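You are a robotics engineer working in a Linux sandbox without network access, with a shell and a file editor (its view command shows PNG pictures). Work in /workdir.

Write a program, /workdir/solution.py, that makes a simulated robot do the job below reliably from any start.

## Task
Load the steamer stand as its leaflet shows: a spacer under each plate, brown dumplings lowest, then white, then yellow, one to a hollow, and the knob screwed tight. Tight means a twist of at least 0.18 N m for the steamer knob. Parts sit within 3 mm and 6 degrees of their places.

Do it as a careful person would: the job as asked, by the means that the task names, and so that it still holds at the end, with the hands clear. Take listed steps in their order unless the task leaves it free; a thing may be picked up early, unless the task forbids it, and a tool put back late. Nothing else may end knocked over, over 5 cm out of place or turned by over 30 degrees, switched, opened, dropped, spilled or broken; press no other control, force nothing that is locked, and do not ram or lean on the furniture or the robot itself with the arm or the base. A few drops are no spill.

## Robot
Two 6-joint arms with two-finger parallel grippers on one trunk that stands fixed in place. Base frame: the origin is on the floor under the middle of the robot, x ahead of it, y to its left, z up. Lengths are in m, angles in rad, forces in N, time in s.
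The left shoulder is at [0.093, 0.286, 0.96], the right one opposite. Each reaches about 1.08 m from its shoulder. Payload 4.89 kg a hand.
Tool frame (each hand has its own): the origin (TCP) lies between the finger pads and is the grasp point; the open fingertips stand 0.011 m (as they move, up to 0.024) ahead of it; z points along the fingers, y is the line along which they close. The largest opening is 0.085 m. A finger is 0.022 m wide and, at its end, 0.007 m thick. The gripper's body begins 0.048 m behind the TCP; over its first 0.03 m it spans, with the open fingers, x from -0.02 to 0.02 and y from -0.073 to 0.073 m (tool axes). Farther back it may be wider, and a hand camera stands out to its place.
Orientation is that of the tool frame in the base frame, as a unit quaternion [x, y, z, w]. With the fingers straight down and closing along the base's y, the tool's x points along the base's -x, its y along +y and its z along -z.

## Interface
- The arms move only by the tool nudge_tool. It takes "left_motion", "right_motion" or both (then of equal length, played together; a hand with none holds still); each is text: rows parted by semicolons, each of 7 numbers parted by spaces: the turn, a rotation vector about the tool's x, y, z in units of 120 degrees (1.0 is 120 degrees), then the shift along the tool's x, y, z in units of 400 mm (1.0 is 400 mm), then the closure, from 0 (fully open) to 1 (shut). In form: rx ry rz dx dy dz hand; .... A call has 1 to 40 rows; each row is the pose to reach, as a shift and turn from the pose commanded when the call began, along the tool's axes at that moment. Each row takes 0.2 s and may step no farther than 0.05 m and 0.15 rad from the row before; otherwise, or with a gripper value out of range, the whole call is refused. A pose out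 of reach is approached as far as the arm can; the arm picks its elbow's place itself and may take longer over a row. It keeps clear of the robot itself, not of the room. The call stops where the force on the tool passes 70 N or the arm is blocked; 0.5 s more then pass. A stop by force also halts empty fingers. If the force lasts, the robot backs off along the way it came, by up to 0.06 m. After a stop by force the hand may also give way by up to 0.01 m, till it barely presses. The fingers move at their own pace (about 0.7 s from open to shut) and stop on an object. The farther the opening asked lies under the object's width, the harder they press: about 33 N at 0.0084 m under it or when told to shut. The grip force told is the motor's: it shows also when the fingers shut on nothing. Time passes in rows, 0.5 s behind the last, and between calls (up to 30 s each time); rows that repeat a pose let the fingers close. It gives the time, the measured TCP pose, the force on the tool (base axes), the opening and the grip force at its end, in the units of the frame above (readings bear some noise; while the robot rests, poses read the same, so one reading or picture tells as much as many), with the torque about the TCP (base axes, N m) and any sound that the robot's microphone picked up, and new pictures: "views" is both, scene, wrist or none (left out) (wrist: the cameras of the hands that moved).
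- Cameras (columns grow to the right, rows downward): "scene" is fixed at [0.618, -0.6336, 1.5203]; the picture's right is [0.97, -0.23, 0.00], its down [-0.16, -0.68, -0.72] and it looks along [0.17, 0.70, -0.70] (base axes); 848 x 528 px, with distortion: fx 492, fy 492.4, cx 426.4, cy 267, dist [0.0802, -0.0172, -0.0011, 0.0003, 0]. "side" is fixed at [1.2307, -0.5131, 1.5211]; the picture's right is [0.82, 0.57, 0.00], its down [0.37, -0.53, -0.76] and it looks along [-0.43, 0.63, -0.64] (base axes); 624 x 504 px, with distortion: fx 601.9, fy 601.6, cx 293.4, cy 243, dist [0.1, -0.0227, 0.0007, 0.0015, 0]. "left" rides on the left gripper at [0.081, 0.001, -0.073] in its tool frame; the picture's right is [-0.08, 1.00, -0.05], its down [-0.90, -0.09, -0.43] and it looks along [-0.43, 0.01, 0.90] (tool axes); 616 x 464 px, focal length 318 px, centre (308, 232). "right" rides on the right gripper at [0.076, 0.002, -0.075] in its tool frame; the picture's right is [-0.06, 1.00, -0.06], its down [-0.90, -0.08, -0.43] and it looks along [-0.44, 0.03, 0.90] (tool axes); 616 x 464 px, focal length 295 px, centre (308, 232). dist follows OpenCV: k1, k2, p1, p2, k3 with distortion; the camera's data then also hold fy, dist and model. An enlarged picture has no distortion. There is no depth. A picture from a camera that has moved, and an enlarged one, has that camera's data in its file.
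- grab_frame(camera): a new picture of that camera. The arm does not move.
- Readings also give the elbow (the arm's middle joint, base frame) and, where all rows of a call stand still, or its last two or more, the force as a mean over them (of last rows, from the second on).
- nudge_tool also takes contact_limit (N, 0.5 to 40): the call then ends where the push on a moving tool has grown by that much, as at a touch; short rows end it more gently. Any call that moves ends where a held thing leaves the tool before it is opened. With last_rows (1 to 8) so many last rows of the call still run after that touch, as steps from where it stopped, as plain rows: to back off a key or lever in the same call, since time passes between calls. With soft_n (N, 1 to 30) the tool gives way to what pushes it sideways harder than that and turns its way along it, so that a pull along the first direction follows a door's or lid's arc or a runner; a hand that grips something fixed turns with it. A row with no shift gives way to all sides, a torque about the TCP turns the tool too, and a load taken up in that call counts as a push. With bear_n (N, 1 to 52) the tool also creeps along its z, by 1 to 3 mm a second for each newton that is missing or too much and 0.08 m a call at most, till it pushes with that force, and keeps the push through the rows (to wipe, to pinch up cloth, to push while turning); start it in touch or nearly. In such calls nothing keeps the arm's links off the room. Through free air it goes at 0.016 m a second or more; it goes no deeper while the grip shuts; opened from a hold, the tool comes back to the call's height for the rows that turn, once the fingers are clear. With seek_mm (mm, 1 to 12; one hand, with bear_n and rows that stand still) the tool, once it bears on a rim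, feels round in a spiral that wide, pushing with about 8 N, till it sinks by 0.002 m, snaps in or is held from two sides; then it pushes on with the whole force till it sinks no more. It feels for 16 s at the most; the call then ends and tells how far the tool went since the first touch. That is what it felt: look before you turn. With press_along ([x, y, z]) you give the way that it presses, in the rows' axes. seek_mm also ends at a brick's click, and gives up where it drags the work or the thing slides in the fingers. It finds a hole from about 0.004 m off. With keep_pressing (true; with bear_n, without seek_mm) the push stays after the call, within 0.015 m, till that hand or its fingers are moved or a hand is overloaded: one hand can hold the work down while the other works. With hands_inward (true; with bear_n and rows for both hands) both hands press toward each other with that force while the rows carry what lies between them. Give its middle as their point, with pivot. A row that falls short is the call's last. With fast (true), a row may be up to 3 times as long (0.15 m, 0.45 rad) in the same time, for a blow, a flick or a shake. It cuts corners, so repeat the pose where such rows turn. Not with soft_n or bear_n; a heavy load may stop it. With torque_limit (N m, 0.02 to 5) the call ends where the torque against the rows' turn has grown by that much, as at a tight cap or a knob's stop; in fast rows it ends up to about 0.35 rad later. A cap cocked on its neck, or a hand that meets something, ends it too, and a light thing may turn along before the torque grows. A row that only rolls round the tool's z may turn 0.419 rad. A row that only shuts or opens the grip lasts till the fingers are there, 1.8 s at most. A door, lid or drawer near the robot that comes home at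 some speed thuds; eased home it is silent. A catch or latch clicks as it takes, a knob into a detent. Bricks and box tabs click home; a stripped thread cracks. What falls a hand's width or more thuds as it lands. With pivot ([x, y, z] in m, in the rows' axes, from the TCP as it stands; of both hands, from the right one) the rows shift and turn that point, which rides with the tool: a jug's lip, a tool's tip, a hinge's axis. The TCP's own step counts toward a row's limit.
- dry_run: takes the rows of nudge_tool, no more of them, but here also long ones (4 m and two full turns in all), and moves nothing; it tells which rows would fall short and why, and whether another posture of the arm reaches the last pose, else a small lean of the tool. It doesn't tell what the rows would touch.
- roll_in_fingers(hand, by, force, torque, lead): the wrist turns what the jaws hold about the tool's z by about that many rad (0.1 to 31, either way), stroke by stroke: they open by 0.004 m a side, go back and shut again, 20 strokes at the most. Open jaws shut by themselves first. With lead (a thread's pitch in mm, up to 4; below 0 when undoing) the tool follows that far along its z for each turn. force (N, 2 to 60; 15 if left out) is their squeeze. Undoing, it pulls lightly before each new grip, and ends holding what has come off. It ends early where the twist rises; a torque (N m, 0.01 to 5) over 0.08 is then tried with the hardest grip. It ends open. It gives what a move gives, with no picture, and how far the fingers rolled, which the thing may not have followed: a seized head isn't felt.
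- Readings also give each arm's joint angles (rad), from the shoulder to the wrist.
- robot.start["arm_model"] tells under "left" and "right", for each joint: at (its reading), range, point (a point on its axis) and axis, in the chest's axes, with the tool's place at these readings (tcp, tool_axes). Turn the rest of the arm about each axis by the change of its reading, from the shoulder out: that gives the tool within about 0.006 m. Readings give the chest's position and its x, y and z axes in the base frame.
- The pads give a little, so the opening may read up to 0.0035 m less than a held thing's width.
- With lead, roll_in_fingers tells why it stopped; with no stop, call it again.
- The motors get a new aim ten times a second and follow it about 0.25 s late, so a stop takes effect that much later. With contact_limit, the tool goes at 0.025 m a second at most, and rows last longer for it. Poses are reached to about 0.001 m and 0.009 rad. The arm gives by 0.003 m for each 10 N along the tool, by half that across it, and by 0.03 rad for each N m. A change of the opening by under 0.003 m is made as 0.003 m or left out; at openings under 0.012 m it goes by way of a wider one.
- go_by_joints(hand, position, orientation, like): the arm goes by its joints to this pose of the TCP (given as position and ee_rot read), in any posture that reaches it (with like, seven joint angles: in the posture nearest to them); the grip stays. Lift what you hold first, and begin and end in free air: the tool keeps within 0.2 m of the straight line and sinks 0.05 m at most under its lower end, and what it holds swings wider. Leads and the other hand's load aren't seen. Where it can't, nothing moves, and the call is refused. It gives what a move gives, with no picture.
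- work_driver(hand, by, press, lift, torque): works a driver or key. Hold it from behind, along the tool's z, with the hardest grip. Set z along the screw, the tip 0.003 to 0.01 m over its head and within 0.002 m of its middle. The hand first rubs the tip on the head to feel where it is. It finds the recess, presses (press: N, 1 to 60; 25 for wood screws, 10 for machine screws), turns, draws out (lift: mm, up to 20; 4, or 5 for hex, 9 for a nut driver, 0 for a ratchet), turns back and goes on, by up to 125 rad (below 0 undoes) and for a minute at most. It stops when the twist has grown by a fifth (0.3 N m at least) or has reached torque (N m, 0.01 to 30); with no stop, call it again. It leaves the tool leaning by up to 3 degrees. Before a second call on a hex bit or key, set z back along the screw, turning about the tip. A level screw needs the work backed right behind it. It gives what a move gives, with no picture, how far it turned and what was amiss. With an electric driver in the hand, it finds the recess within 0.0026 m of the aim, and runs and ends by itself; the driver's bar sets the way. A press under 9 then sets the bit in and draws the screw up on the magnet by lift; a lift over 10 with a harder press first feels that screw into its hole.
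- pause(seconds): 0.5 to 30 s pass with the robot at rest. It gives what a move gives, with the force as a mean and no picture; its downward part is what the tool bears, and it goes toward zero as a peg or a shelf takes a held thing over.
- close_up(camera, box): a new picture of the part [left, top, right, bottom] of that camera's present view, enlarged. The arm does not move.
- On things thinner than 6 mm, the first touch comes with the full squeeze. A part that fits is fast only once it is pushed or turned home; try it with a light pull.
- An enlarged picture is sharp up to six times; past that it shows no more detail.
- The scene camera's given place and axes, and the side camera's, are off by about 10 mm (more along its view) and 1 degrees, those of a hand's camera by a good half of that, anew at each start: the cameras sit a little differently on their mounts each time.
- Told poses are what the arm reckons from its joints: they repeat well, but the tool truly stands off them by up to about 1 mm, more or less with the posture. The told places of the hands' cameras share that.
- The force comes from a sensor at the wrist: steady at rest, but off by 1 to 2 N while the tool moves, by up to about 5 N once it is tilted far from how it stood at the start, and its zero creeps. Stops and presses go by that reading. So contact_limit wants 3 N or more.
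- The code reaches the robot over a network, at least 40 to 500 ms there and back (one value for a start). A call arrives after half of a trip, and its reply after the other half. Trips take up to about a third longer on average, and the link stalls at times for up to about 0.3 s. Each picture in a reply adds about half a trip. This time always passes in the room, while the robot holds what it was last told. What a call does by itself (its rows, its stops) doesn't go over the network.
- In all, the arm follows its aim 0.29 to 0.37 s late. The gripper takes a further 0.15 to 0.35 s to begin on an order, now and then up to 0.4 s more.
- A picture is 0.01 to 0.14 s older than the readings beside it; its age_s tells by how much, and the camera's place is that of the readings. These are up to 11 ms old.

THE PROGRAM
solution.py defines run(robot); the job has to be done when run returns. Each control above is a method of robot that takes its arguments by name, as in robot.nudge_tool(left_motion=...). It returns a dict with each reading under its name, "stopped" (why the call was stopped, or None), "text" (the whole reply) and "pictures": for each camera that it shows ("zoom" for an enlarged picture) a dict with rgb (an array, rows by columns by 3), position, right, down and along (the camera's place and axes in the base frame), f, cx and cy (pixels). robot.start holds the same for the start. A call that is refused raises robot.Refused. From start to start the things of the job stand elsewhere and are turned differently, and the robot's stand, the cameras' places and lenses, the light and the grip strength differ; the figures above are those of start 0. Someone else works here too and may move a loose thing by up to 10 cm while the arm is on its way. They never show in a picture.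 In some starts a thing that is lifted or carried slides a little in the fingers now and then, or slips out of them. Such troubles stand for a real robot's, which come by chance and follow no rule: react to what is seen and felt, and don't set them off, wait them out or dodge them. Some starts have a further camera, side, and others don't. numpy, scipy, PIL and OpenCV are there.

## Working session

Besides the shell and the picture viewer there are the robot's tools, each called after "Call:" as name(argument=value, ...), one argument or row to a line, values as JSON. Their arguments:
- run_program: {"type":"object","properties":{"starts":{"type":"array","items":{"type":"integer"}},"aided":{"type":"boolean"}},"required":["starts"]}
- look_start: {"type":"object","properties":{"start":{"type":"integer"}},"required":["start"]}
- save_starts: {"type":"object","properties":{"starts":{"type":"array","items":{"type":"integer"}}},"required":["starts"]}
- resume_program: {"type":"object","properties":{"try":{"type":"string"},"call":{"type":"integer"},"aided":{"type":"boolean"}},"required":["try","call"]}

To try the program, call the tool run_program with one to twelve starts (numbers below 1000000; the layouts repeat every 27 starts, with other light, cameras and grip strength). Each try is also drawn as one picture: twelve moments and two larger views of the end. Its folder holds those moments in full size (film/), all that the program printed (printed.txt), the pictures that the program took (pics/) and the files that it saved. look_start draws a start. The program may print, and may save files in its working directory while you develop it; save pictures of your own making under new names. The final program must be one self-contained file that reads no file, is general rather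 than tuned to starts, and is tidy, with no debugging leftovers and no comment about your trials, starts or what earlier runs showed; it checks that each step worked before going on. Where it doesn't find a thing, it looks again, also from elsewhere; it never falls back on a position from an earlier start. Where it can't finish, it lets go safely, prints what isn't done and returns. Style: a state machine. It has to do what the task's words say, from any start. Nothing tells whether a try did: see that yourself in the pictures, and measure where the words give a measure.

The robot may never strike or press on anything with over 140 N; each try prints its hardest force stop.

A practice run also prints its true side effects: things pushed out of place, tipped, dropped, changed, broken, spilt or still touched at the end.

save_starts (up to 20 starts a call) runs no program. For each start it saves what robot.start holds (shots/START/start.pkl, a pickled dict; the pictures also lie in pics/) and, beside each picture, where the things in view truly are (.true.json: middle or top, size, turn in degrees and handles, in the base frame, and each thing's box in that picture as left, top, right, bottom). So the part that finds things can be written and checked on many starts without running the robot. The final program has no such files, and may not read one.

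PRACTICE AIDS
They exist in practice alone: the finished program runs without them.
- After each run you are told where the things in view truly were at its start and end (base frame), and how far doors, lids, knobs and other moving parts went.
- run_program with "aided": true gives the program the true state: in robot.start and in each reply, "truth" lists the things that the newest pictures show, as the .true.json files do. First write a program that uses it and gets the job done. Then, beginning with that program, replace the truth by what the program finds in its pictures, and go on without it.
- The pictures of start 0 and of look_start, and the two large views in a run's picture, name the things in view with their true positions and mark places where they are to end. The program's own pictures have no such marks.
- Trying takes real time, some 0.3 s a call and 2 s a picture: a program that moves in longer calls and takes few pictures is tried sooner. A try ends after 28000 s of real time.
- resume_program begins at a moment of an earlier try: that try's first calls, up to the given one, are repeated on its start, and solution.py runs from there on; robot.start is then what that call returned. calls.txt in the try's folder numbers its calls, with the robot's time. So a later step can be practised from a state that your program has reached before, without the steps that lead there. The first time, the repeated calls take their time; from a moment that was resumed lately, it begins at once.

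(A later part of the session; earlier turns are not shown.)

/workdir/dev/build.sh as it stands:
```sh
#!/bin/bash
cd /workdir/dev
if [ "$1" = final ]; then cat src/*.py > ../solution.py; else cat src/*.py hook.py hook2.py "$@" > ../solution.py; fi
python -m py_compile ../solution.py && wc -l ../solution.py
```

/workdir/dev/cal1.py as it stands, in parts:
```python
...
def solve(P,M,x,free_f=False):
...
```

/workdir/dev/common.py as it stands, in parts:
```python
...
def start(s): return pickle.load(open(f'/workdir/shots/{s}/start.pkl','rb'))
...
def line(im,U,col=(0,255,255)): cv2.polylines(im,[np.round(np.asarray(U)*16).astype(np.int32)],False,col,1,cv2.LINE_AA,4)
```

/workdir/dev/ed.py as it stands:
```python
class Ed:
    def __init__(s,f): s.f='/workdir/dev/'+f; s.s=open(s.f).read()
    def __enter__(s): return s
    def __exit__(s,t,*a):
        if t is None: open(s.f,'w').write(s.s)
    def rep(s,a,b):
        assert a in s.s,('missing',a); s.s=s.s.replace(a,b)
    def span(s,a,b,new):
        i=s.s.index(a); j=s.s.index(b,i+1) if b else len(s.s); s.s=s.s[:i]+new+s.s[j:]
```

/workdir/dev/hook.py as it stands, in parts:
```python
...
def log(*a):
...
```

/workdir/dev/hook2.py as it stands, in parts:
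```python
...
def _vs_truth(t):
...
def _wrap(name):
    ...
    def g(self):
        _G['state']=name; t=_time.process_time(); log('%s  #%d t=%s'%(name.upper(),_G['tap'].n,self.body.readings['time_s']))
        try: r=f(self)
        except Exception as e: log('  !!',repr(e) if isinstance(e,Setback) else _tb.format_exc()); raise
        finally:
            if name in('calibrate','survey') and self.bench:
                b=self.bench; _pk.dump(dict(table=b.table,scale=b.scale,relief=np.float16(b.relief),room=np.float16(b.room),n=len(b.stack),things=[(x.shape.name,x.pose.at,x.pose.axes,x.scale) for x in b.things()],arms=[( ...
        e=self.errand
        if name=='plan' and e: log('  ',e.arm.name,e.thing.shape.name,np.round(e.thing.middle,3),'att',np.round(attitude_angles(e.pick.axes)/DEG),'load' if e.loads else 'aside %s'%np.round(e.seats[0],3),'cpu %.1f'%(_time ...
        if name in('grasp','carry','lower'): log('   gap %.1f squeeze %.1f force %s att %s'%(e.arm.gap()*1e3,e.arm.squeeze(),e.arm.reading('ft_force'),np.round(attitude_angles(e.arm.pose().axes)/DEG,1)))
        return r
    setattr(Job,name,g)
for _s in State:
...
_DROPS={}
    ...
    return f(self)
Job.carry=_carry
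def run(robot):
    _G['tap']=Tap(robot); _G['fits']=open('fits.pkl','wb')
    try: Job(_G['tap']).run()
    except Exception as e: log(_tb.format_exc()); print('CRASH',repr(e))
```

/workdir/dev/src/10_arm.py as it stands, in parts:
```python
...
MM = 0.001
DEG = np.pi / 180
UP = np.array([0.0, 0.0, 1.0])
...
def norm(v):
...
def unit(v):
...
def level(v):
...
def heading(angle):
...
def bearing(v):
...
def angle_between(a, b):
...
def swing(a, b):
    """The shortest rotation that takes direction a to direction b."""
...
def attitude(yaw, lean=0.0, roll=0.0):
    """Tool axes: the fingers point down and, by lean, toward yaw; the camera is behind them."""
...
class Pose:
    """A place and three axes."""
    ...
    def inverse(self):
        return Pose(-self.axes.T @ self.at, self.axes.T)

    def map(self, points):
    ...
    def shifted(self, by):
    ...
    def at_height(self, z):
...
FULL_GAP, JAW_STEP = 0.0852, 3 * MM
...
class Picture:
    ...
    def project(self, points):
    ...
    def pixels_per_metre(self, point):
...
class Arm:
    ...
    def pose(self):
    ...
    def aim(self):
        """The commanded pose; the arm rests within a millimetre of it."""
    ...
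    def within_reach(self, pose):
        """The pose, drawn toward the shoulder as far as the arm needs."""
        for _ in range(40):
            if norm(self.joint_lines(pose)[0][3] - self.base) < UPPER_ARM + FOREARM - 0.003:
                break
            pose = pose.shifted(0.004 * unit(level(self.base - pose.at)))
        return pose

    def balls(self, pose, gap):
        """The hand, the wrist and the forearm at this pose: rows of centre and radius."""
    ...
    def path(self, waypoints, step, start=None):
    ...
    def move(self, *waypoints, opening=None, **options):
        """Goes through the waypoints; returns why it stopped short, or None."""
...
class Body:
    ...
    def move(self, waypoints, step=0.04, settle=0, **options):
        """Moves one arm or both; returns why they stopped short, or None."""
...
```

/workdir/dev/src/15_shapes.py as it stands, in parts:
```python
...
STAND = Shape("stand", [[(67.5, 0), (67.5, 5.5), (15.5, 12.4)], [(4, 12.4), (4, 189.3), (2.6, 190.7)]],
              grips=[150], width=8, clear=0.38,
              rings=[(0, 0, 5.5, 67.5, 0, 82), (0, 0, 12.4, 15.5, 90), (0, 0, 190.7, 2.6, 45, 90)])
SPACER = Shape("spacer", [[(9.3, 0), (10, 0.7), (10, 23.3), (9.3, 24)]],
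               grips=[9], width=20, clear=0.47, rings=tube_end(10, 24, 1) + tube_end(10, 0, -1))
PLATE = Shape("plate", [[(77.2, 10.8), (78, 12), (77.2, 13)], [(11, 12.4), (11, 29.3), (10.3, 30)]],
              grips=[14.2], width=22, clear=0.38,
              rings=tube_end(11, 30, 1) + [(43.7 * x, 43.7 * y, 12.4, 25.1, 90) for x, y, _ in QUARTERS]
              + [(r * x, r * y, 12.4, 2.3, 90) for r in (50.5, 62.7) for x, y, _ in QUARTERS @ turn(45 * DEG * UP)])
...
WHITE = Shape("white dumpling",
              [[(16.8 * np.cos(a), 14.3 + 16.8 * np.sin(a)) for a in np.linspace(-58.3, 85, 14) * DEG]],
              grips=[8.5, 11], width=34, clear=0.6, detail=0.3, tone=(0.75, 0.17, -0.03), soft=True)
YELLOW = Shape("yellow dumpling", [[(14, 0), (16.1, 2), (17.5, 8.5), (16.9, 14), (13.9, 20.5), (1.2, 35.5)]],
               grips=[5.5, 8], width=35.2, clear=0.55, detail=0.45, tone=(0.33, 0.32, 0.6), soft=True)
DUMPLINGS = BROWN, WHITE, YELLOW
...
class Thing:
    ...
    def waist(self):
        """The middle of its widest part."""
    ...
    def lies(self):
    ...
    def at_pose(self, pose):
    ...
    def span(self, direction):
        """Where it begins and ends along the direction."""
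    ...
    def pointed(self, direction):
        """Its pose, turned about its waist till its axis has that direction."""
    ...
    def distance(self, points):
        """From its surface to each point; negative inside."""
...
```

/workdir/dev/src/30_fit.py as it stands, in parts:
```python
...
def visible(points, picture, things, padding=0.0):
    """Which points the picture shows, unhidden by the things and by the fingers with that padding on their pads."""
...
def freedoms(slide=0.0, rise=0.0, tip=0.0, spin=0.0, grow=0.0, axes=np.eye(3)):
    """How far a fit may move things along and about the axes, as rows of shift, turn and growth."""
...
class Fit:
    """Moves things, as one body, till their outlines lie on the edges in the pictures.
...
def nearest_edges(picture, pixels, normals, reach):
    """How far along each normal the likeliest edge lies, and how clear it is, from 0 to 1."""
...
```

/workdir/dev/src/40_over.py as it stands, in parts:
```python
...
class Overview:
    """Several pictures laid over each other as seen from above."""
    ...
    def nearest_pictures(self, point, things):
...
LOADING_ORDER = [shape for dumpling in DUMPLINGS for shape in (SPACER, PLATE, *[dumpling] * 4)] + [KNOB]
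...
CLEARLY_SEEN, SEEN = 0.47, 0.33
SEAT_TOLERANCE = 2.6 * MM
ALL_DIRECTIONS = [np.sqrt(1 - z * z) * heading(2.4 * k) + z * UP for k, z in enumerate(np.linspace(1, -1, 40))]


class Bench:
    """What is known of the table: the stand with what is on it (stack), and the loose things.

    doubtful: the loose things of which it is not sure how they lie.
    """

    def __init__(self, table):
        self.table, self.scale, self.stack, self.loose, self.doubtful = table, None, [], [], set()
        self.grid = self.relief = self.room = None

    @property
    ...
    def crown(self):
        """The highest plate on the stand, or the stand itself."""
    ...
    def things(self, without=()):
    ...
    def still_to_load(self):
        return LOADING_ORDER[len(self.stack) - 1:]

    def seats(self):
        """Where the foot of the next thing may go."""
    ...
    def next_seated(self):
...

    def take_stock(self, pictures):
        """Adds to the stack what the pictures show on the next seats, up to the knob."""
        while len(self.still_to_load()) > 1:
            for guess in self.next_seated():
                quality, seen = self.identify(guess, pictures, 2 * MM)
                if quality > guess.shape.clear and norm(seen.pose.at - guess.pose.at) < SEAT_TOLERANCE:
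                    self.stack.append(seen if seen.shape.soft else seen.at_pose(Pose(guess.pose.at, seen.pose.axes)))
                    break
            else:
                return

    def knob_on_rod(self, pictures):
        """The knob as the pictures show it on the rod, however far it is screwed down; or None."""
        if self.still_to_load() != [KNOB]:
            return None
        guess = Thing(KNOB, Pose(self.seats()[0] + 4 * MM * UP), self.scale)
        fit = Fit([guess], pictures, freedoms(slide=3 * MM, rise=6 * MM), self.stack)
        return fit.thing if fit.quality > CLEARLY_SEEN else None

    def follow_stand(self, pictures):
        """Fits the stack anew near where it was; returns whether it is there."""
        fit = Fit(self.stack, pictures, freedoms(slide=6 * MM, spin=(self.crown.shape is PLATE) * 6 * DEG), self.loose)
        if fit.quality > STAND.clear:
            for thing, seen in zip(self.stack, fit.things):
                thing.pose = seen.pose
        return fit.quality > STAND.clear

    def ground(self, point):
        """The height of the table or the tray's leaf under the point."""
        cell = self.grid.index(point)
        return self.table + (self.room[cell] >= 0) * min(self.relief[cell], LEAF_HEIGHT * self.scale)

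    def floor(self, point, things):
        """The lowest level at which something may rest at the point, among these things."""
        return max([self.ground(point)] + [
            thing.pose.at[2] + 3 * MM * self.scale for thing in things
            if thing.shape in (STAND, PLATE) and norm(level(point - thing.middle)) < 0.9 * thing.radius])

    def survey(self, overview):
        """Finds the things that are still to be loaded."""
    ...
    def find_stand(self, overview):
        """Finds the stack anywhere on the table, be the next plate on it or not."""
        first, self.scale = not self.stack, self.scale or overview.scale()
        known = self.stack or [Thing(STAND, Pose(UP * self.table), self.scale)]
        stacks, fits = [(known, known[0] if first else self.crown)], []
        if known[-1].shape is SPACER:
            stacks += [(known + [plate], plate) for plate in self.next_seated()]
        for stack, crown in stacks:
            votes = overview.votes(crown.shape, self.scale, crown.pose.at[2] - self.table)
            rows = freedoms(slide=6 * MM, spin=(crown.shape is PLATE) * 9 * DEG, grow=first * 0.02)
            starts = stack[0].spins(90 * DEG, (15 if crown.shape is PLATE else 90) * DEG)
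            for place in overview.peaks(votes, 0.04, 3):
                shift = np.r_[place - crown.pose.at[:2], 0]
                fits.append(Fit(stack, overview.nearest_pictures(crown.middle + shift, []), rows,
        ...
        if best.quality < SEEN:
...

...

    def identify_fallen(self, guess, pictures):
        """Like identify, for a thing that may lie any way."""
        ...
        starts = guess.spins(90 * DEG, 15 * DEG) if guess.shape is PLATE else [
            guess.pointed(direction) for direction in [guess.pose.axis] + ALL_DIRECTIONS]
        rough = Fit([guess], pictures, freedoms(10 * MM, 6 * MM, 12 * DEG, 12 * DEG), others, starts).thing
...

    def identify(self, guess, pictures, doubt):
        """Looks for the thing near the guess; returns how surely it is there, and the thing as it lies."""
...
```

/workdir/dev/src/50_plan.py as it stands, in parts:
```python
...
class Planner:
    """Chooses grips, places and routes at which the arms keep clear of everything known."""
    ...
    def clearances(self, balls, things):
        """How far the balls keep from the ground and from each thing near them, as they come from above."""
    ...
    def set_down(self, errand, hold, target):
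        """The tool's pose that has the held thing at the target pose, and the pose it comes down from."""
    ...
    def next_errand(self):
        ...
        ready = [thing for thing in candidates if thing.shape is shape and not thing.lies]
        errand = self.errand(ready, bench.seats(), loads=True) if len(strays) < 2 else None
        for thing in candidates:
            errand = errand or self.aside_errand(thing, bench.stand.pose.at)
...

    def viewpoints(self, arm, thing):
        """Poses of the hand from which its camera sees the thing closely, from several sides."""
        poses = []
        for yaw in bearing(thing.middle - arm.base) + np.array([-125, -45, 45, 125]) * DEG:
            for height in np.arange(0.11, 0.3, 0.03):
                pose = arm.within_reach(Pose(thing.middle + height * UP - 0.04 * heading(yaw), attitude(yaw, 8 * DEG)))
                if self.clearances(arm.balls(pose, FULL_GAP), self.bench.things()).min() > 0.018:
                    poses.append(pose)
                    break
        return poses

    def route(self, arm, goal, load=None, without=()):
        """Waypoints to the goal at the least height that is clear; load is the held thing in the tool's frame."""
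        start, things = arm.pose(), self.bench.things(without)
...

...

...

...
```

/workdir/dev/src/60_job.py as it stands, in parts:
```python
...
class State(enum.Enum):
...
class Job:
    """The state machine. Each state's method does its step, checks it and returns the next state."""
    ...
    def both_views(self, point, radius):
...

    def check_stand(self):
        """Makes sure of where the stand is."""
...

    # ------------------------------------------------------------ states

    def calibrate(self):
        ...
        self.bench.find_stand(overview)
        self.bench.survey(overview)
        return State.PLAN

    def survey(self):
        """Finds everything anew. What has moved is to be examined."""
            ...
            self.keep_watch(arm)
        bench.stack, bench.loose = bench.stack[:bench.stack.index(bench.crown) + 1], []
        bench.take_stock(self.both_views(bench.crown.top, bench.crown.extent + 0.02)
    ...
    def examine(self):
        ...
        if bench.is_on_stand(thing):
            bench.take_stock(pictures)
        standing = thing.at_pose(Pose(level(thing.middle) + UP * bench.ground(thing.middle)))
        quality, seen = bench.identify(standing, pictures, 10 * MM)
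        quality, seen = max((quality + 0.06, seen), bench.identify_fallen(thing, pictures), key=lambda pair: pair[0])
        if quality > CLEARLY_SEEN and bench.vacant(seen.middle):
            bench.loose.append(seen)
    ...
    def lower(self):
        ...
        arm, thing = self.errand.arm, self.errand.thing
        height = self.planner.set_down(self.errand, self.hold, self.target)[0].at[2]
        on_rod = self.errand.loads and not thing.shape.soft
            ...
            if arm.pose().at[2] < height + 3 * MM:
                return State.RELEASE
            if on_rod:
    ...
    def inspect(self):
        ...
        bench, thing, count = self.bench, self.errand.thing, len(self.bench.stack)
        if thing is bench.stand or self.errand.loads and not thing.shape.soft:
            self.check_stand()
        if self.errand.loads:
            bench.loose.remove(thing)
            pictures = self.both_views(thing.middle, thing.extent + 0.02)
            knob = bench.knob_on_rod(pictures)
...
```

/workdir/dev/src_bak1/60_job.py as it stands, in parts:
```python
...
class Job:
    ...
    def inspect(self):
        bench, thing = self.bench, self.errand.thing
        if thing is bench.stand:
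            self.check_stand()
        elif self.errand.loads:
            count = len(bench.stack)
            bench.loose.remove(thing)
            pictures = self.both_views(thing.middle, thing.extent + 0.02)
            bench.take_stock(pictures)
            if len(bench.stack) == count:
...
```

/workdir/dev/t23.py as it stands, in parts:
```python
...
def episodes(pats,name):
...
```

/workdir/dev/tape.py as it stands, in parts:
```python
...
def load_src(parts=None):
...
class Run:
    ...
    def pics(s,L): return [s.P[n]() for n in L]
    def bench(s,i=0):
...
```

```bash
cd /workdir/dev && cp -r src src_bak2 && python - <<'E'
from ed import Ed
with Ed('src/10_arm.py') as e:
    e.rep('''        return Pose(-self.axes.T @ self.at, self.axes.T)
''','''        back = np.linalg.inv(self.axes)
        return Pose(-back @ self.at, back)
''')
    e.rep('for _ in range(40):\n            if norm(self.joint_lines','for _ in range(200):\n            if norm(self.joint_lines')
with Ed('src/15_shapes.py') as e:
    e.rep('grips=[5.5, 8], width=35.2','grips=[5.5, 8, 10.8], width=35.2')
with Ed('src/40_over.py') as e:
    e.span('ALL_DIRECTIONS =','\n\nclass Bench','''

def all_directions(count):
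    return [np.sqrt(1 - z * z) * heading(2.4 * k) + z * UP for k, z in enumerate(np.linspace(1, -1, count))]
''')
    e.rep('[guess.pose.axis] + ALL_DIRECTIONS]','[guess.pose.axis] + all_directions(40)]')
    e.rep('''        return LOADING_ORDER[len(self.stack) - 1:]
''','''        shapes = list(LOADING_ORDER)
        for thing in self.stack[1:]:
            shapes.remove(thing.shape)
        return shapes
''')
    e.span('    def take_stock','    def knob_on_rod','''    def take_stock(self, pictures, expected=()):
        """Adds to the stack what the pictures show on the next seats, up to the knob."""
        while len(self.still_to_load()) > 1:
            for guess in self.next_seated():
                quality, seen = self.identify(guess, pictures, 2 * MM)
                quality += 0.1 * any(thing.shape.soft and thing.distance(guess.middle) < 0 for thing in expected)
                if quality > guess.shape.clear and norm(seen.pose.at - guess.pose.at) < SEAT_TOLERANCE:
                    self.stack.append(seen if seen.shape.soft else seen.at_pose(Pose(guess.pose.at, seen.pose.axes)))
                    break
            else:
                return

    def recount(self, pictures):
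        """Takes stock, and makes sure again of the dumplings that lie open."""
        self.loose = []
        self.take_stock(pictures)
        open_ones = [thing for thing in self.stack if thing.shape.soft and thing.lowest > self.crown.lowest]
        self.stack = self.things(without=open_ones)
        self.take_stock(pictures, open_ones)

''')
    e.span('    def follow_stand','    def ground','''    def follow_stand(self, pictures, newest=()):
        """Fits the stack anew near where it was, with the newest things on it; returns whether it is there."""
        stack, rows = [*self.stack, *newest], freedoms(slide=6 * MM, spin=(self.crown.shape is PLATE) * 6 * DEG)
        fit = Fit(stack, pictures, rows, self.things(without=stack))
        if fit.quality > STAND.clear:
            for thing, seen in zip(stack, fit.things):
                thing.pose = seen.pose
        return fit.quality > STAND.clear

''')
    e.rep('if known[-1].shape is SPACER:','if self.still_to_load()[0] is PLATE:')
E
python - <<'E'
import sys; sys.path.insert(0,'/workdir/dev')
from tape import *
# yellow: fitted growth in approach/inspect close-ups
S=load_src(); import itertools
for d in ('031_start12','031_start14','031_start16','032_start23','032_start26'):
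    R=Run(S,d); out={}
    for k,f in R.fits.items():
        if f['state'] in('approach','inspect') and 'dump' in f['things'][0][0] and f['q']>0.48:
            t=R.things(f['out']); g=S.Fit(t,R.pics(f['pics']),S.freedoms(slide=0.002,grow=0.04),R.things(f['others']))
            out.setdefault((t[0].shape.name[:2],f['state'][:3]),[]).append((f['q'],g.quality,g.thing.scale/t[0].scale))
    print(d,'  '.join('%s/%s %.2f>%.2f x%.3f'%(*k,*np.median(v,0)) for k,v in sorted(out.items())))
E
```

```text
031_start12 br/app 0.91>0.92 x1.005  br/ins 0.92>0.92 x1.001  wh/app 0.97>0.98 x1.008  wh/ins 0.87>0.88 x1.003  ye/app 0.73>0.73 x1.001  ye/ins 0.70>0.70 x1.006
031_start14 br/app 0.92>0.92 x1.005  br/ins 0.90>0.90 x1.000  wh/app 0.94>0.94 x1.005  wh/ins 0.85>0.86 x0.991  ye/app 0.69>0.69 x1.006  ye/ins 0.68>0.68 x1.003
031_start16 br/app 0.90>0.91 x1.007  br/ins 0.92>0.92 x0.999  wh/app 0.98>0.98 x1.007  wh/ins 0.90>0.91 x1.000  ye/app 0.72>0.73 x1.002  ye/ins 0.77>0.77 x1.004
032_start23 br/app 0.91>0.92 x1.008  br/ins 0.84>0.84 x1.006  wh/app 0.97>0.98 x1.002  wh/ins 0.84>0.85 x1.005  ye/app 0.72>0.72 x1.001  ye/ins 0.66>0.70 x1.025
032_start26 br/app 0.89>0.88 x1.002  br/ins 0.84>0.86 x1.005  wh/app 0.97>0.97 x1.002  wh/ins 0.81>0.82 x1.003  ye/app 0.71>0.71 x0.998  ye/ins 0.68>0.70 x1.008
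```

```bash
cd /workdir/dev && cat > t24.py <<'E'
from t23 import *
import time
res=[]
for i,(R,f,x) in enumerate(episodes(sys.argv[1:],'white')):
    pics=R.pics(f['pics']); oth=R.things(f['others']); rough=R.things(f['out'])[0]; t0=time.time()
    ball=S.Fit([rough],pics,S.freedoms(0.002,0.002,grow=0.01),oth).thing
    g=S.Fit([ball],pics,S.freedoms(0.0008,0.0008),oth,[ball.pointed(d) for d in S.all_directions(150)])
    z=(g.thing.waist[2]-R.b['table'])/g.thing.scale*1e3
    res.append('%d:%.0f(z%.1f q%.2f)'%(x['tilt'],g.thing.pose.tilt/S.DEG,z,g.quality))
print('  '.join(res),time.time()-t0)
E
python t24.py '032*'
```

```text
70:78(z19.7 q0.90)  70:72(z19.4 q0.93)  117:118(z16.0 q0.95)  117:74(z108.7 q0.86)  117:115(z109.1 q0.87)  117:118(z15.8 q0.96)  0:27(z18.1 q0.96)  0:72(z107.5 q0.90)  70:47(z14.5 q0.94)  117:108(z15.5 q0.95)  0:13(z13.6 q0.97)  78:50(z108.9 q0.84)  70:37(z14.8 q0.96)  70:87(z15.6 q0.96)  117:25(z14.5 q0.96)  157:9(z15.3 q0.97)  117:112(z15.7 q0.96)  38:34(z15.9 q0.96)  70:70(z15.2 q0.95)  0:27(z13.7 q0.98)  0:146(z118.6 q0.87)  0:98(z108.5 q0.86)  38:153(z17.3 q0.97)  38:34(z16.0 q0.96)  70:171(z16.4 q0.96)  70:62(z15.1 q0.94)  70:67(z15.1 q0.93)  38:171(z17.7 q0.97)  38:153(z17.5 q0.97)  0:147(z15.6 q0.97) 2.4062745571136475
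```

```bash
cd /workdir/dev && cat >> src/30_fit.py <<'E'


def find_flat(ball, pictures, others):
    """The white dumpling, turned so that its flat foot is where its outlines fall short of a ball's."""
    grazing, weights = [], []
    for picture in pictures:
        sight = ball.waist - picture.pose.at
        ring = ball.waist + 0.94 * ball.radius * heading(np.arange(0, 360, 4) * DEG) @ swing(UP, unit(sight)).T
        pixels = picture.project(ring)
        normals = unit(pixels - picture.project(ball.waist))
        offsets, strengths = nearest_edges(picture, pixels, normals, 2 * MM * picture.pixels_per_metre(ball.waist))
        rays = unit(picture.rays(pixels + offsets[:, None] * normals))
        grazing.append(picture.pose.at + rays[:, None] * (norm(sight) + np.arange(-10, 11) * MM)[:, None])
        weights.append(strengths * visible(ring, picture, others))

    def misfit(thing):
        misses = thing.distance(np.concatenate(grazing)).min(1)
        return np.concatenate(weights) @ np.minimum(np.abs(misses) / MM, 1) ** 2 + 0.5 * thing.pose.tilt

    return min((ball.at_pose(ball.pointed(direction)) for direction in all_directions(800)), key=misfit)
E
cat > t24.py <<'E'
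from t23 import *
import time
res=[]
for i,(R,f,x) in enumerate(episodes(sys.argv[1:],'white')):
    pics=R.pics(f['pics']); oth=R.things(f['others']); rough=R.things(f['out'])[0]; t0=time.time()
    ball=S.Fit([rough],pics,S.freedoms(0.002,0.002),oth).thing; o=[]
    for _ in range(2):
        g=S.Fit([S.find_flat(ball,pics,oth)],pics,S.freedoms(0.001,0.001),oth); ball=g.thing; o.append('%.0f'%(ball.pose.tilt/S.DEG))
    z=(g.thing.waist[2]-R.b['table'])/g.thing.scale*1e3
    res.append('%d:%s(z%.1f)'%(x['tilt'],'/'.join(o),z))
print('  '.join(res),time.time()-t0)
E
python t24.py '032*'
```

```text
70:66/66(z19.6)  70:37/37(z19.0)  117:150/141(z16.3)  117:142/142(z109.4)  117:153/149(z109.3)  117:0/0(z14.4)  0:31/31(z18.2)  0:150/150(z108.6)  70:32/32(z14.3)  117:136/129(z15.9)  0:36/36(z13.8)  78:66/69(z109.2)  70:31/25(z14.7)  70:25/25(z14.9)  117:31/31(z14.6)  157:0/0(z15.3)  117:115/115(z15.8)  38:31/31(z15.9)  70:70/70(z15.2)  0:31/31(z13.8)  0:164/164(z118.9)  0:54/54(z107.6)  38:147/147(z17.3)  38:147/147(z17.6)  70:147/147(z16.3)  70:37/37(z14.8)  70:48/58(z15.0)  38:144/144(z17.6)  38:147/147(z17.5)  0:151/151(z15.7) 0.9231393337249756
```

```bash
cd /workdir/dev && python - <<'E'
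from ed import Ed
with Ed('src/30_fit.py') as e:
    e.span('def find_flat',None,'''def find_flat(ball, pictures, others):
    """The white dumpling, turned so that its flat foot is where its outlines fall short of a circle."""
    grazing, weights = [], []
    for picture in pictures:
        sight, density = unit(ball.waist - picture.pose.at), picture.pixels_per_metre(ball.waist)
        spokes = heading(np.arange(0, 360, 4) * DEG) @ swing(UP, sight).T
        ring = ball.waist + 0.96 * ball.radius * spokes
        pixels = picture.project(ring)
        normals = unit(pixels - picture.project(ball.waist))
        offsets, strengths = nearest_edges(picture, pixels, normals, 2.5 * MM * density)
        strengths = strengths * visible(ring, picture, others)
        terms, dents = np.c_[normals, np.ones(len(ring))], np.zeros(len(ring))
        for _ in range(12):
            weighted = terms.T * strengths / (1 + (dents / np.where(dents < 0, 0.1 * MM, 0.5 * MM)) ** 2)
            dents = (offsets - terms @ np.linalg.solve(weighted @ terms + 0.1 * np.eye(3), weighted @ offsets)) / density
        grazing.append(ball.waist + (ball.radius + dents[:, None]) * spokes + np.arange(-10, 11)[:, None, None] * MM * sight)
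        weights.append(strengths)
        DBG.append((dents,strengths))

    def misfit(thing):
        misses = thing.distance(np.concatenate(grazing, 1)).min(0)
        return np.concatenate(weights) @ np.minimum(np.abs(misses) / MM, 1) ** 2 + 0.5 * thing.pose.tilt

    return min((ball.at_pose(ball.pointed(direction)) for direction in all_directions(800)), key=misfit)
DBG=[]
''')
E
cat >> t24.py <<'E'
im=np.full((len(res)*50,1500,3),255,np.uint8); D=S.DBG; k=0
for i,(R,f,x) in enumerate(episodes(sys.argv[1:],'white')):
    n=len(f['pics']); cv2.putText(im,res[i],(1250,i*50+25),0,0.6,(0,0,0),1)
    for j,(d,s) in enumerate(D[k:k+n]):
        cv2.line(im,(j*240,i*50+10),(j*240+225,i*50+10),(200,200,200),1)
        for u in range(90): cv2.circle(im,(int(j*240+u*2.5),int(i*50+10-d[u]*15000)),1,(0,0,255) if s[u]>0.5 else (255,200,200),-1)
    k+=2*n
cv2.imwrite('/workdir/pics/a.png',im)
E
python t24.py '032*'
```

```text
70:14/14(z19.1)  70:0/0(z18.8)  117:172/169(z16.4)  117:158/158(z109.5)  117:154/162(z109.3)  117:172/176(z16.3)  0:4/4(z18.1)  0:0/165(z108.6)  70:7/7(z14.2)  117:160/180(z16.2)  0:0/0(z13.6)  78:166/13(z108.6)  70:11/4(z14.6)  70:11/11(z14.8)  117:180/174(z16.3)  157:0/0(z15.3)  117:12/0(z14.5)  38:0/0(z15.8)  70:0/6(z14.7)  0:0/0(z13.6)  0:9/7(z117.1)  0:167/160(z109.0)  38:6/0(z15.6)  38:0/0(z15.9)  70:4/0(z14.6)  70:0/10(z14.6)  70:7/7(z14.6)  38:8/0(z15.9)  38:0/4(z15.8)  0:0/4(z13.9) 0.8396103382110596
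```

View /workdir/pics/a.png

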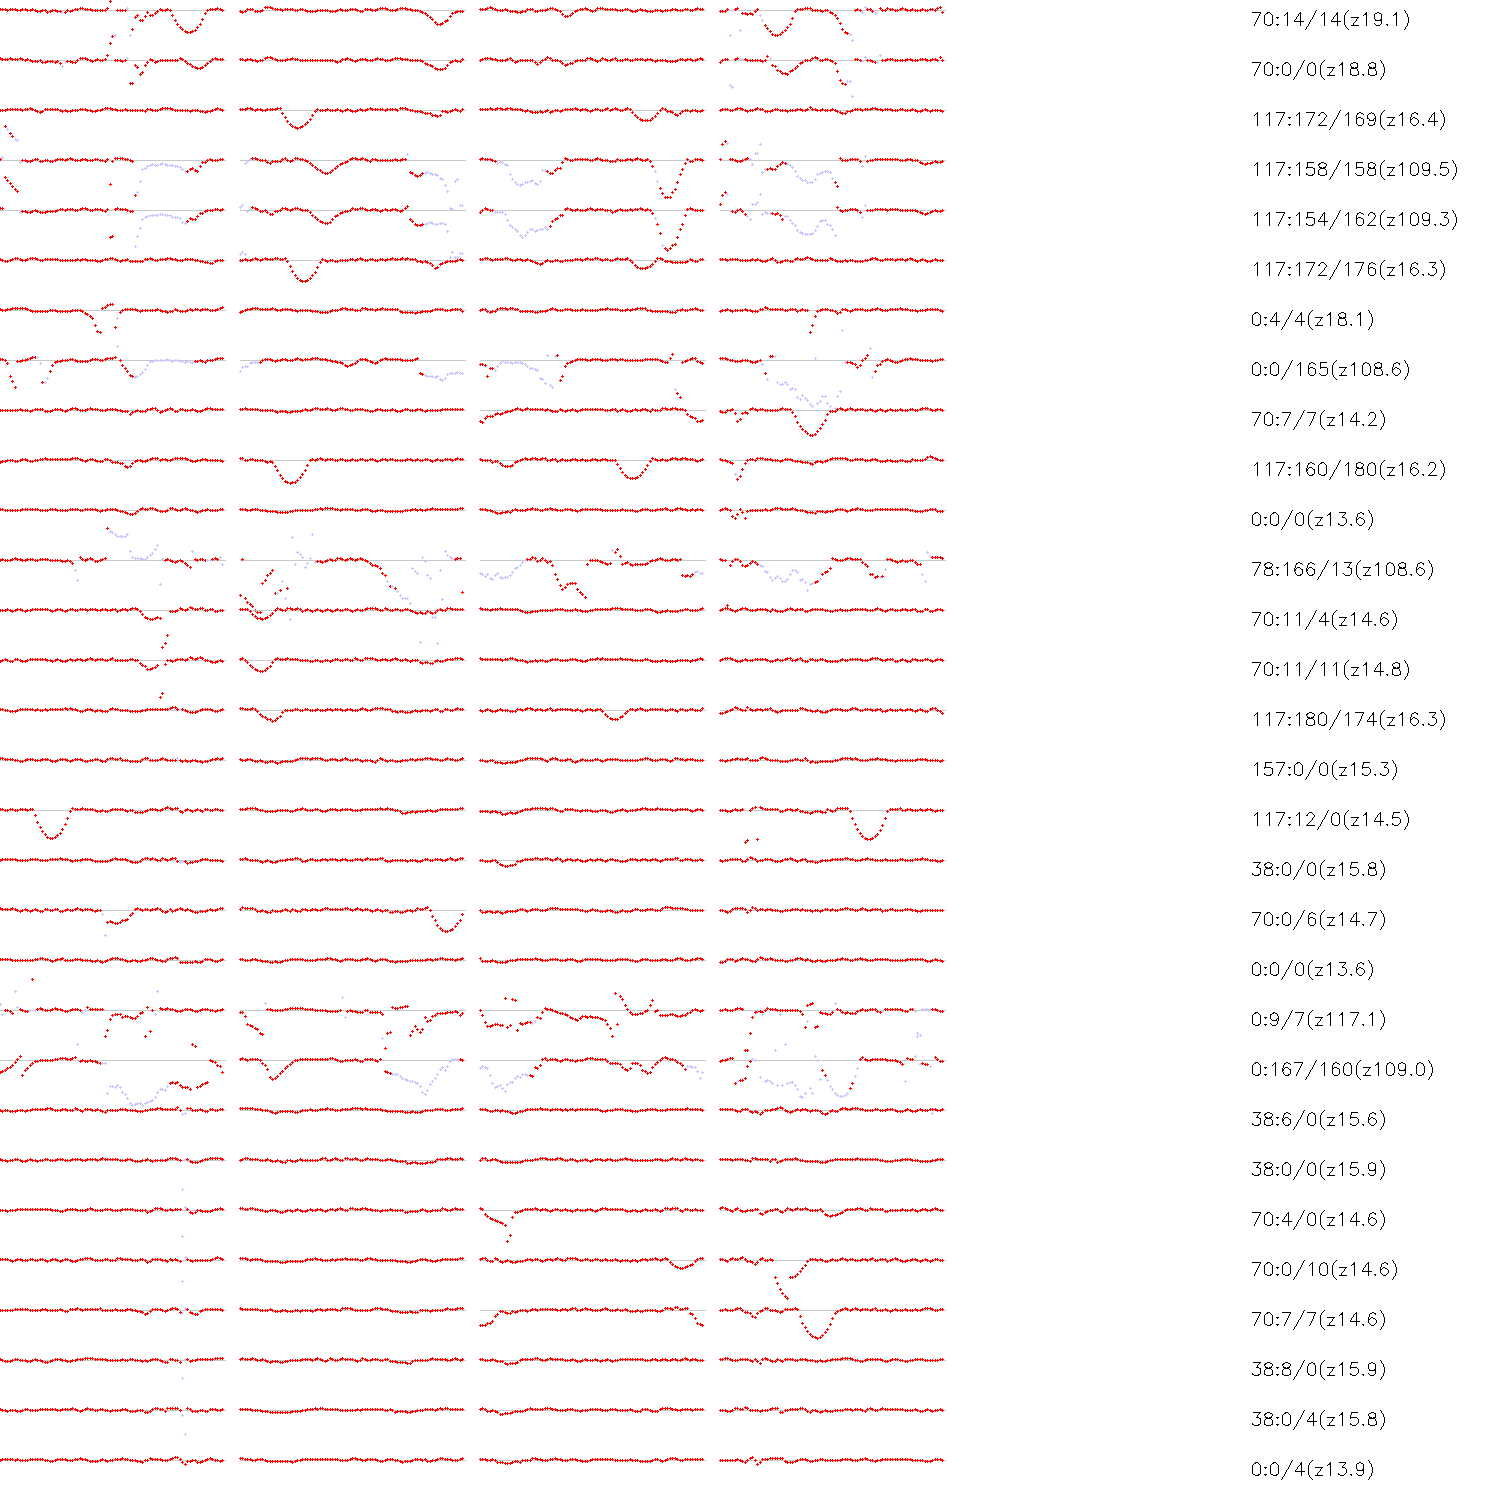

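```bash
cd /workdir/dev && python - <<'E'
from ed import Ed
with Ed('src/15_shapes.py') as e:
    e.rep('14.3 + 16.8 * np.sin(a)) for a in np.linspace(-58.3, 85, 14) * DEG]]','14.55 + 16.8 * np.sin(a)) for a in np.arange(-60, 90, 12) * DEG]]')
with Ed('src/30_fit.py') as e:
    e.span('def find_flat',None,'''def find_flat(ball, pictures, others, floor):
    """The white dumpling, turned so that its flat foot is where its outlines fall short of circles.

    Where they do not tell, its height over the floor does.
    """
    grazing, weights = [], []
    for picture in pictures:
        sight, density = unit(ball.waist - picture.pose.at), picture.pixels_per_metre(ball.waist)
        spokes = heading(np.arange(0, 360, 4) * DEG) @ swing(UP, sight).T
        ring = ball.waist + 0.96 * ball.radius * spokes
        pixels = picture.project(ring)
        normals = unit(pixels - picture.project(ball.waist))
        offsets, strengths = nearest_edges(picture, pixels, normals, 2.5 * MM * density)
        weights.append(strengths ** 2 * visible(ring, picture, others))
        terms, dents = np.c_[normals, np.ones(len(ring))], np.zeros(len(ring))
        for _ in range(12):
            weighted = terms.T * weights[-1] / (1 + (dents / np.where(dents < 0, 0.1 * MM, 0.5 * MM)) ** 2)
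            circle = terms @ np.linalg.solve(weighted @ terms + 0.1 * np.eye(3), weighted @ offsets)
            dents = (offsets - circle) / density
        limb = ball.waist + (ball.radius + dents[:, None]) * spokes
        grazing.append(limb + np.arange(-10, 11)[:, None, None] * MM * sight)

    def misfit(thing):
        misses = np.abs(thing.distance(np.concatenate(grazing, 1)).min(0)) / MM
        height = abs(thing.lowest - floor + thing.lies * 0.7 * MM) / MM
        return np.concatenate(weights) @ np.minimum(misses, 1) ** 2 + min(height, 2) ** 2 + 0.5 * thing.pose.tilt

    return min((ball.at_pose(ball.pointed(direction)) for direction in all_directions(800)), key=misfit)
''')
E
cat > t24.py <<'E'
from t23 import *
import time
res=[]
for i,(R,f,x) in enumerate(episodes(sys.argv[1:],'white')):
    pics=R.pics(f['pics']); oth=R.things(f['others']); rough=R.things(f['out'])[0]; t0=time.time(); B=R.bench()
    ball=S.Fit([rough],pics,S.freedoms(0.002,0.002),oth).thing; o=[]; fl=B.floor(ball.middle,oth)
    for _ in range(2):
        g=S.Fit([S.find_flat(ball,pics,oth,fl)],pics,S.freedoms(0.001,0.001),oth); ball=g.thing; o.append('%.0f'%(ball.pose.tilt/S.DEG))
    z=(g.thing.waist[2]-fl)/g.thing.scale*1e3
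    res.append('%d:%s(z%.1f)'%(x['tilt'],'/'.join(o),z))
print('  '.join(res),time.time()-t0)
E
python t24.py '032*'
```

```text
70:61/74(z16.0)  70:70/70(z15.7)  117:113/113(z15.5)  117:110/110(z15.2)  117:110/110(z15.1)  117:113/113(z15.4)  0:30/30(z15.0)  0:4/4(z14.4)  70:71/71(z15.1)  117:109/109(z15.2)  0:0/0(z14.5)  78:100/100(z16.1)  70:27/27(z15.6)  70:31/31(z15.8)  117:16/16(z15.3)  157:33/33(z16.3)  117:115/115(z15.4)  38:20/20(z16.7)  70:70/70(z15.6)  0:0/0(z14.6)  0:79/79(z24.6)  0:87/76(z14.7)  38:23/23(z16.5)  38:20/20(z16.8)  70:45/45(z15.5)  70:61/61(z15.5)  70:69/69(z15.5)  38:23/23(z16.8)  38:23/23(z16.7)  0:32/32(z14.9) 0.9386892318725586
```

```bash
cd /workdir/dev && python - <<'E'
from ed import Ed
with Ed('src/40_over.py') as e:
    e.span('    def take_stock','    def recount','''    def take_stock(self, pictures, expected=()):
        """Adds to the stack what the pictures show on the next seats, up to the knob.

        A white dumpling counts only where one is expected, since one that fell there may be any way up.
        """
        while len(self.still_to_load()) > 1:
            for guess in self.next_seated():
                quality, seen = self.identify(guess, pictures, 2 * MM)
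                if any(thing.shape.soft and thing.distance(guess.middle) < 0 for thing in expected):
                    quality += 0.1
                elif guess.shape is WHITE:
                    continue
                if quality > guess.shape.clear and norm(seen.pose.at - guess.pose.at) < SEAT_TOLERANCE:
                    self.stack.append(seen if seen.shape.soft else seen.at_pose(Pose(guess.pose.at, seen.pose.axes)))
                    break
            else:
                return

''')
    e.span('    def floor','    def survey','''    def floor(self, point, things):
        """The lowest level at which something may rest at the point, among these things."""
        return max([self.ground(point)] + [
            thing.pose.at[2] + 3 * MM * self.scale for thing in things if thing.shape in (STAND, PLATE)
            and thing.pose.at[2] < point[2] and norm(level(point - thing.middle)) < 0.9 * thing.radius])

''')
    e.rep('''    def identify_fallen(self''','''    def scrutinise(self, guess, pictures):
        """Tells from close-ups how surely the thing is there, and how it stands or lies."""
        others = self.things(without=[guess])
        quality, seen = self.identify_fallen(guess, pictures)
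        floor = self.floor(seen.middle, others)
        if guess.shape is WHITE and quality > CLEARLY_SEEN:
            seen = find_flat(seen, pictures, others, floor)
            if seen.lies:
                return quality, seen
        standing = self.identify(guess.at_pose(Pose(level(guess.middle) + UP * floor)), pictures, 10 * MM)
        return max((quality, seen), (standing[0] + 0.06, standing[1]), key=lambda sighting: sighting[0])

    def identify_fallen(self''')
with Ed('src/50_plan.py') as e:
    e.rep('''        errand = self.errand(ready, bench.seats(), loads=True) if len(strays) < 2 else None
''','''        by_way_of_table = len(strays) > (0 if shape is WHITE else 1)
        errand = None if by_way_of_table else self.errand(ready, bench.seats(), loads=True)
''')
    e.span('    def viewpoints','    def route','''    def viewpoints(self, arm, thing):
        """Poses of the hand from which its camera sees the thing closely and at a slant, from several sides."""
        poses = []
        for yaw in bearing(thing.middle - arm.base) + np.array([-130, -65, 0, 65, 130]) * DEG:
            for height in np.arange(0.08, 0.3, 0.025):
                lean = np.arctan2(0.075, height) - 24 * DEG
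                pose = arm.within_reach(Pose(thing.middle + height * UP - 0.075 * heading(yaw), attitude(yaw, lean)))
                if self.clearances(arm.balls(pose, FULL_GAP), self.bench.things()).min() > 0.018:
                    poses.append(pose)
                    break
        return poses

''')
with Ed('src/60_job.py') as e:
    e.span('    def check_stand','    # ------------------------------------------------------------ states','''    def check_stand(self, newest=()):
        """Makes sure of where the stand is."""
        stand = self.bench.stand
        if not self.bench.follow_stand(self.both_views(stand.middle, stand.extent + 0.01), newest):
            self.bench.find_stand(Overview([arm.picture() for arm in self.body.arms], self.bench.table))

''')
    e.span('        bench.stack, bench.loose = bench.stack[:','        bench.survey(overview)','''        bench.recount(self.both_views(bench.crown.top, bench.crown.extent + 0.02)
                      + overview.nearest_pictures(bench.crown.top, []))
''')
    e.span('        standing = thing.at_pose','        if quality > CLEARLY_SEEN and bench.vacant','''        quality, seen = bench.scrutinise(thing, pictures)
''')
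    e.rep('''        if thing is bench.stand or self.errand.loads and not thing.shape.soft:
            self.check_stand()
        if self.errand.loads:
            bench.loose.remove(thing)
''','''        if thing is bench.stand:
            self.check_stand()
        elif self.errand.loads:
            bench.loose.remove(thing)
            if not thing.shape.soft:
                self.check_stand([thing])
''')
    e.rep('''            bench.take_stock(pictures)
            if len(bench.stack) == count''','''            bench.take_stock(pictures, [thing])
            if len(bench.stack) == count''')
E
python - <<'E'
import sys; sys.path.insert(0,'/workdir/dev')
from tape import *
S=load_src(); R=Run(S,'032_start26'); B=R.bench(); P=S.Planner(R.body,B); arm=R.body.left
for h in np.arange(0.08,0.3,0.05):
    lean=np.arctan2(0.075,h)-24*S.DEG; pose=S.Pose((-0.075,0,h),S.attitude(0,lean)); c=pose@arm.mount; s=c.inverse().map(np.zeros(3))
    print('h%.2f lean %.0f view %.0f dist %.2f px'%(h,lean/S.DEG,S.angle_between(S.unit(c.at),S.UP)/S.DEG,S.norm(c.at)),np.round(300*s[:2]/s[2]))
E
```

```text
h0.08 lean 19 view 52 dist 0.23 px [22. 58.]
h0.13 lean 6 view 38 dist 0.27 px [21. 50.]
h0.18 lean -1 view 29 dist 0.31 px [20. 45.]
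h0.23 lean -6 view 24 dist 0.36 px [19. 40.]
h0.28 lean -9 view 20 dist 0.41 px [18. 36.]
```

```bash
cd /workdir/dev && python - <<'E'
from ed import Ed
with Ed('src/60_job.py') as e:
    e.span('        height = self.planner.set_down(self.errand, self.hold, self.target)[0].at[2]','                return State.RELEASE','''        goal, _ = self.planner.set_down(self.errand, self.hold, self.target)
        height, on_rod = goal.at[2], self.errand.loads and not thing.shape.soft
        for _ in range(3):
            if arm.pose().at[2] > height:
                arm.move(arm.aim().at_height(height) if on_rod else goal,
                         step=5 * MM, contact_limit=12 if on_rod else 4)
            if arm.pose().at[2] < height + 3 * MM:
''')
with Ed('hook2.py') as e:
    e.rep('''        return r
    setattr''','''        if name=='lower': log('   placed off by',np.round(((e.arm.pose()@self.hold).at-self.target.at)*1e3,2),'aim',np.round(((e.arm.aim()@self.hold).at-self.target.at)*1e3,2))
        return r
    setattr''')
    e.rep('''Job.carry=_carry
''','''Job.carry=_carry
_OFFS={}
def _lower(self,f=Job.lower):
    if self.errand.loads and len(self.bench.stack) in _OFFS:
        self.target=self.target.shifted(_OFFS.pop(len(self.bench.stack))); log('  INJECTED OFFSET')
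    return f(self)
Job.lower=_lower
def _scr(self,guess,pictures,f=Bench.scrutinise):
    q,t=f(self,guess,pictures); log('  scrutinised',t.shape.name,'q%.2f'%q,len(pictures),'pics tilt %.0f'%(t.pose.tilt/DEG),_vs_truth(t)); return q,t
Bench.scrutinise=_scr
''')
E
cat > x5.py <<'E'

_run0=run
def run(robot):
    k=int(robot.start['left_position'][0]*1e4)%3
    if k==0: _OFFS.update({6:(0.004,0.002,0),12:(-0.003,0.003,0),15:(0.001,0.0045,0),18:(0.0045,-0.001,0)})
    _DROPS.update([{2:0.05},{9:0.06,10:-0.03,11:0.1,12:-0.02,16:-0.02},{1:0.06,4:-0.03,8:-0.02,11:0.1,13:0.1,17:0.1,19:0.04}][k]); log('drops',_DROPS); _run0(robot)
E
./build.sh x5.py
```

```text
2059 ../solution.py
```

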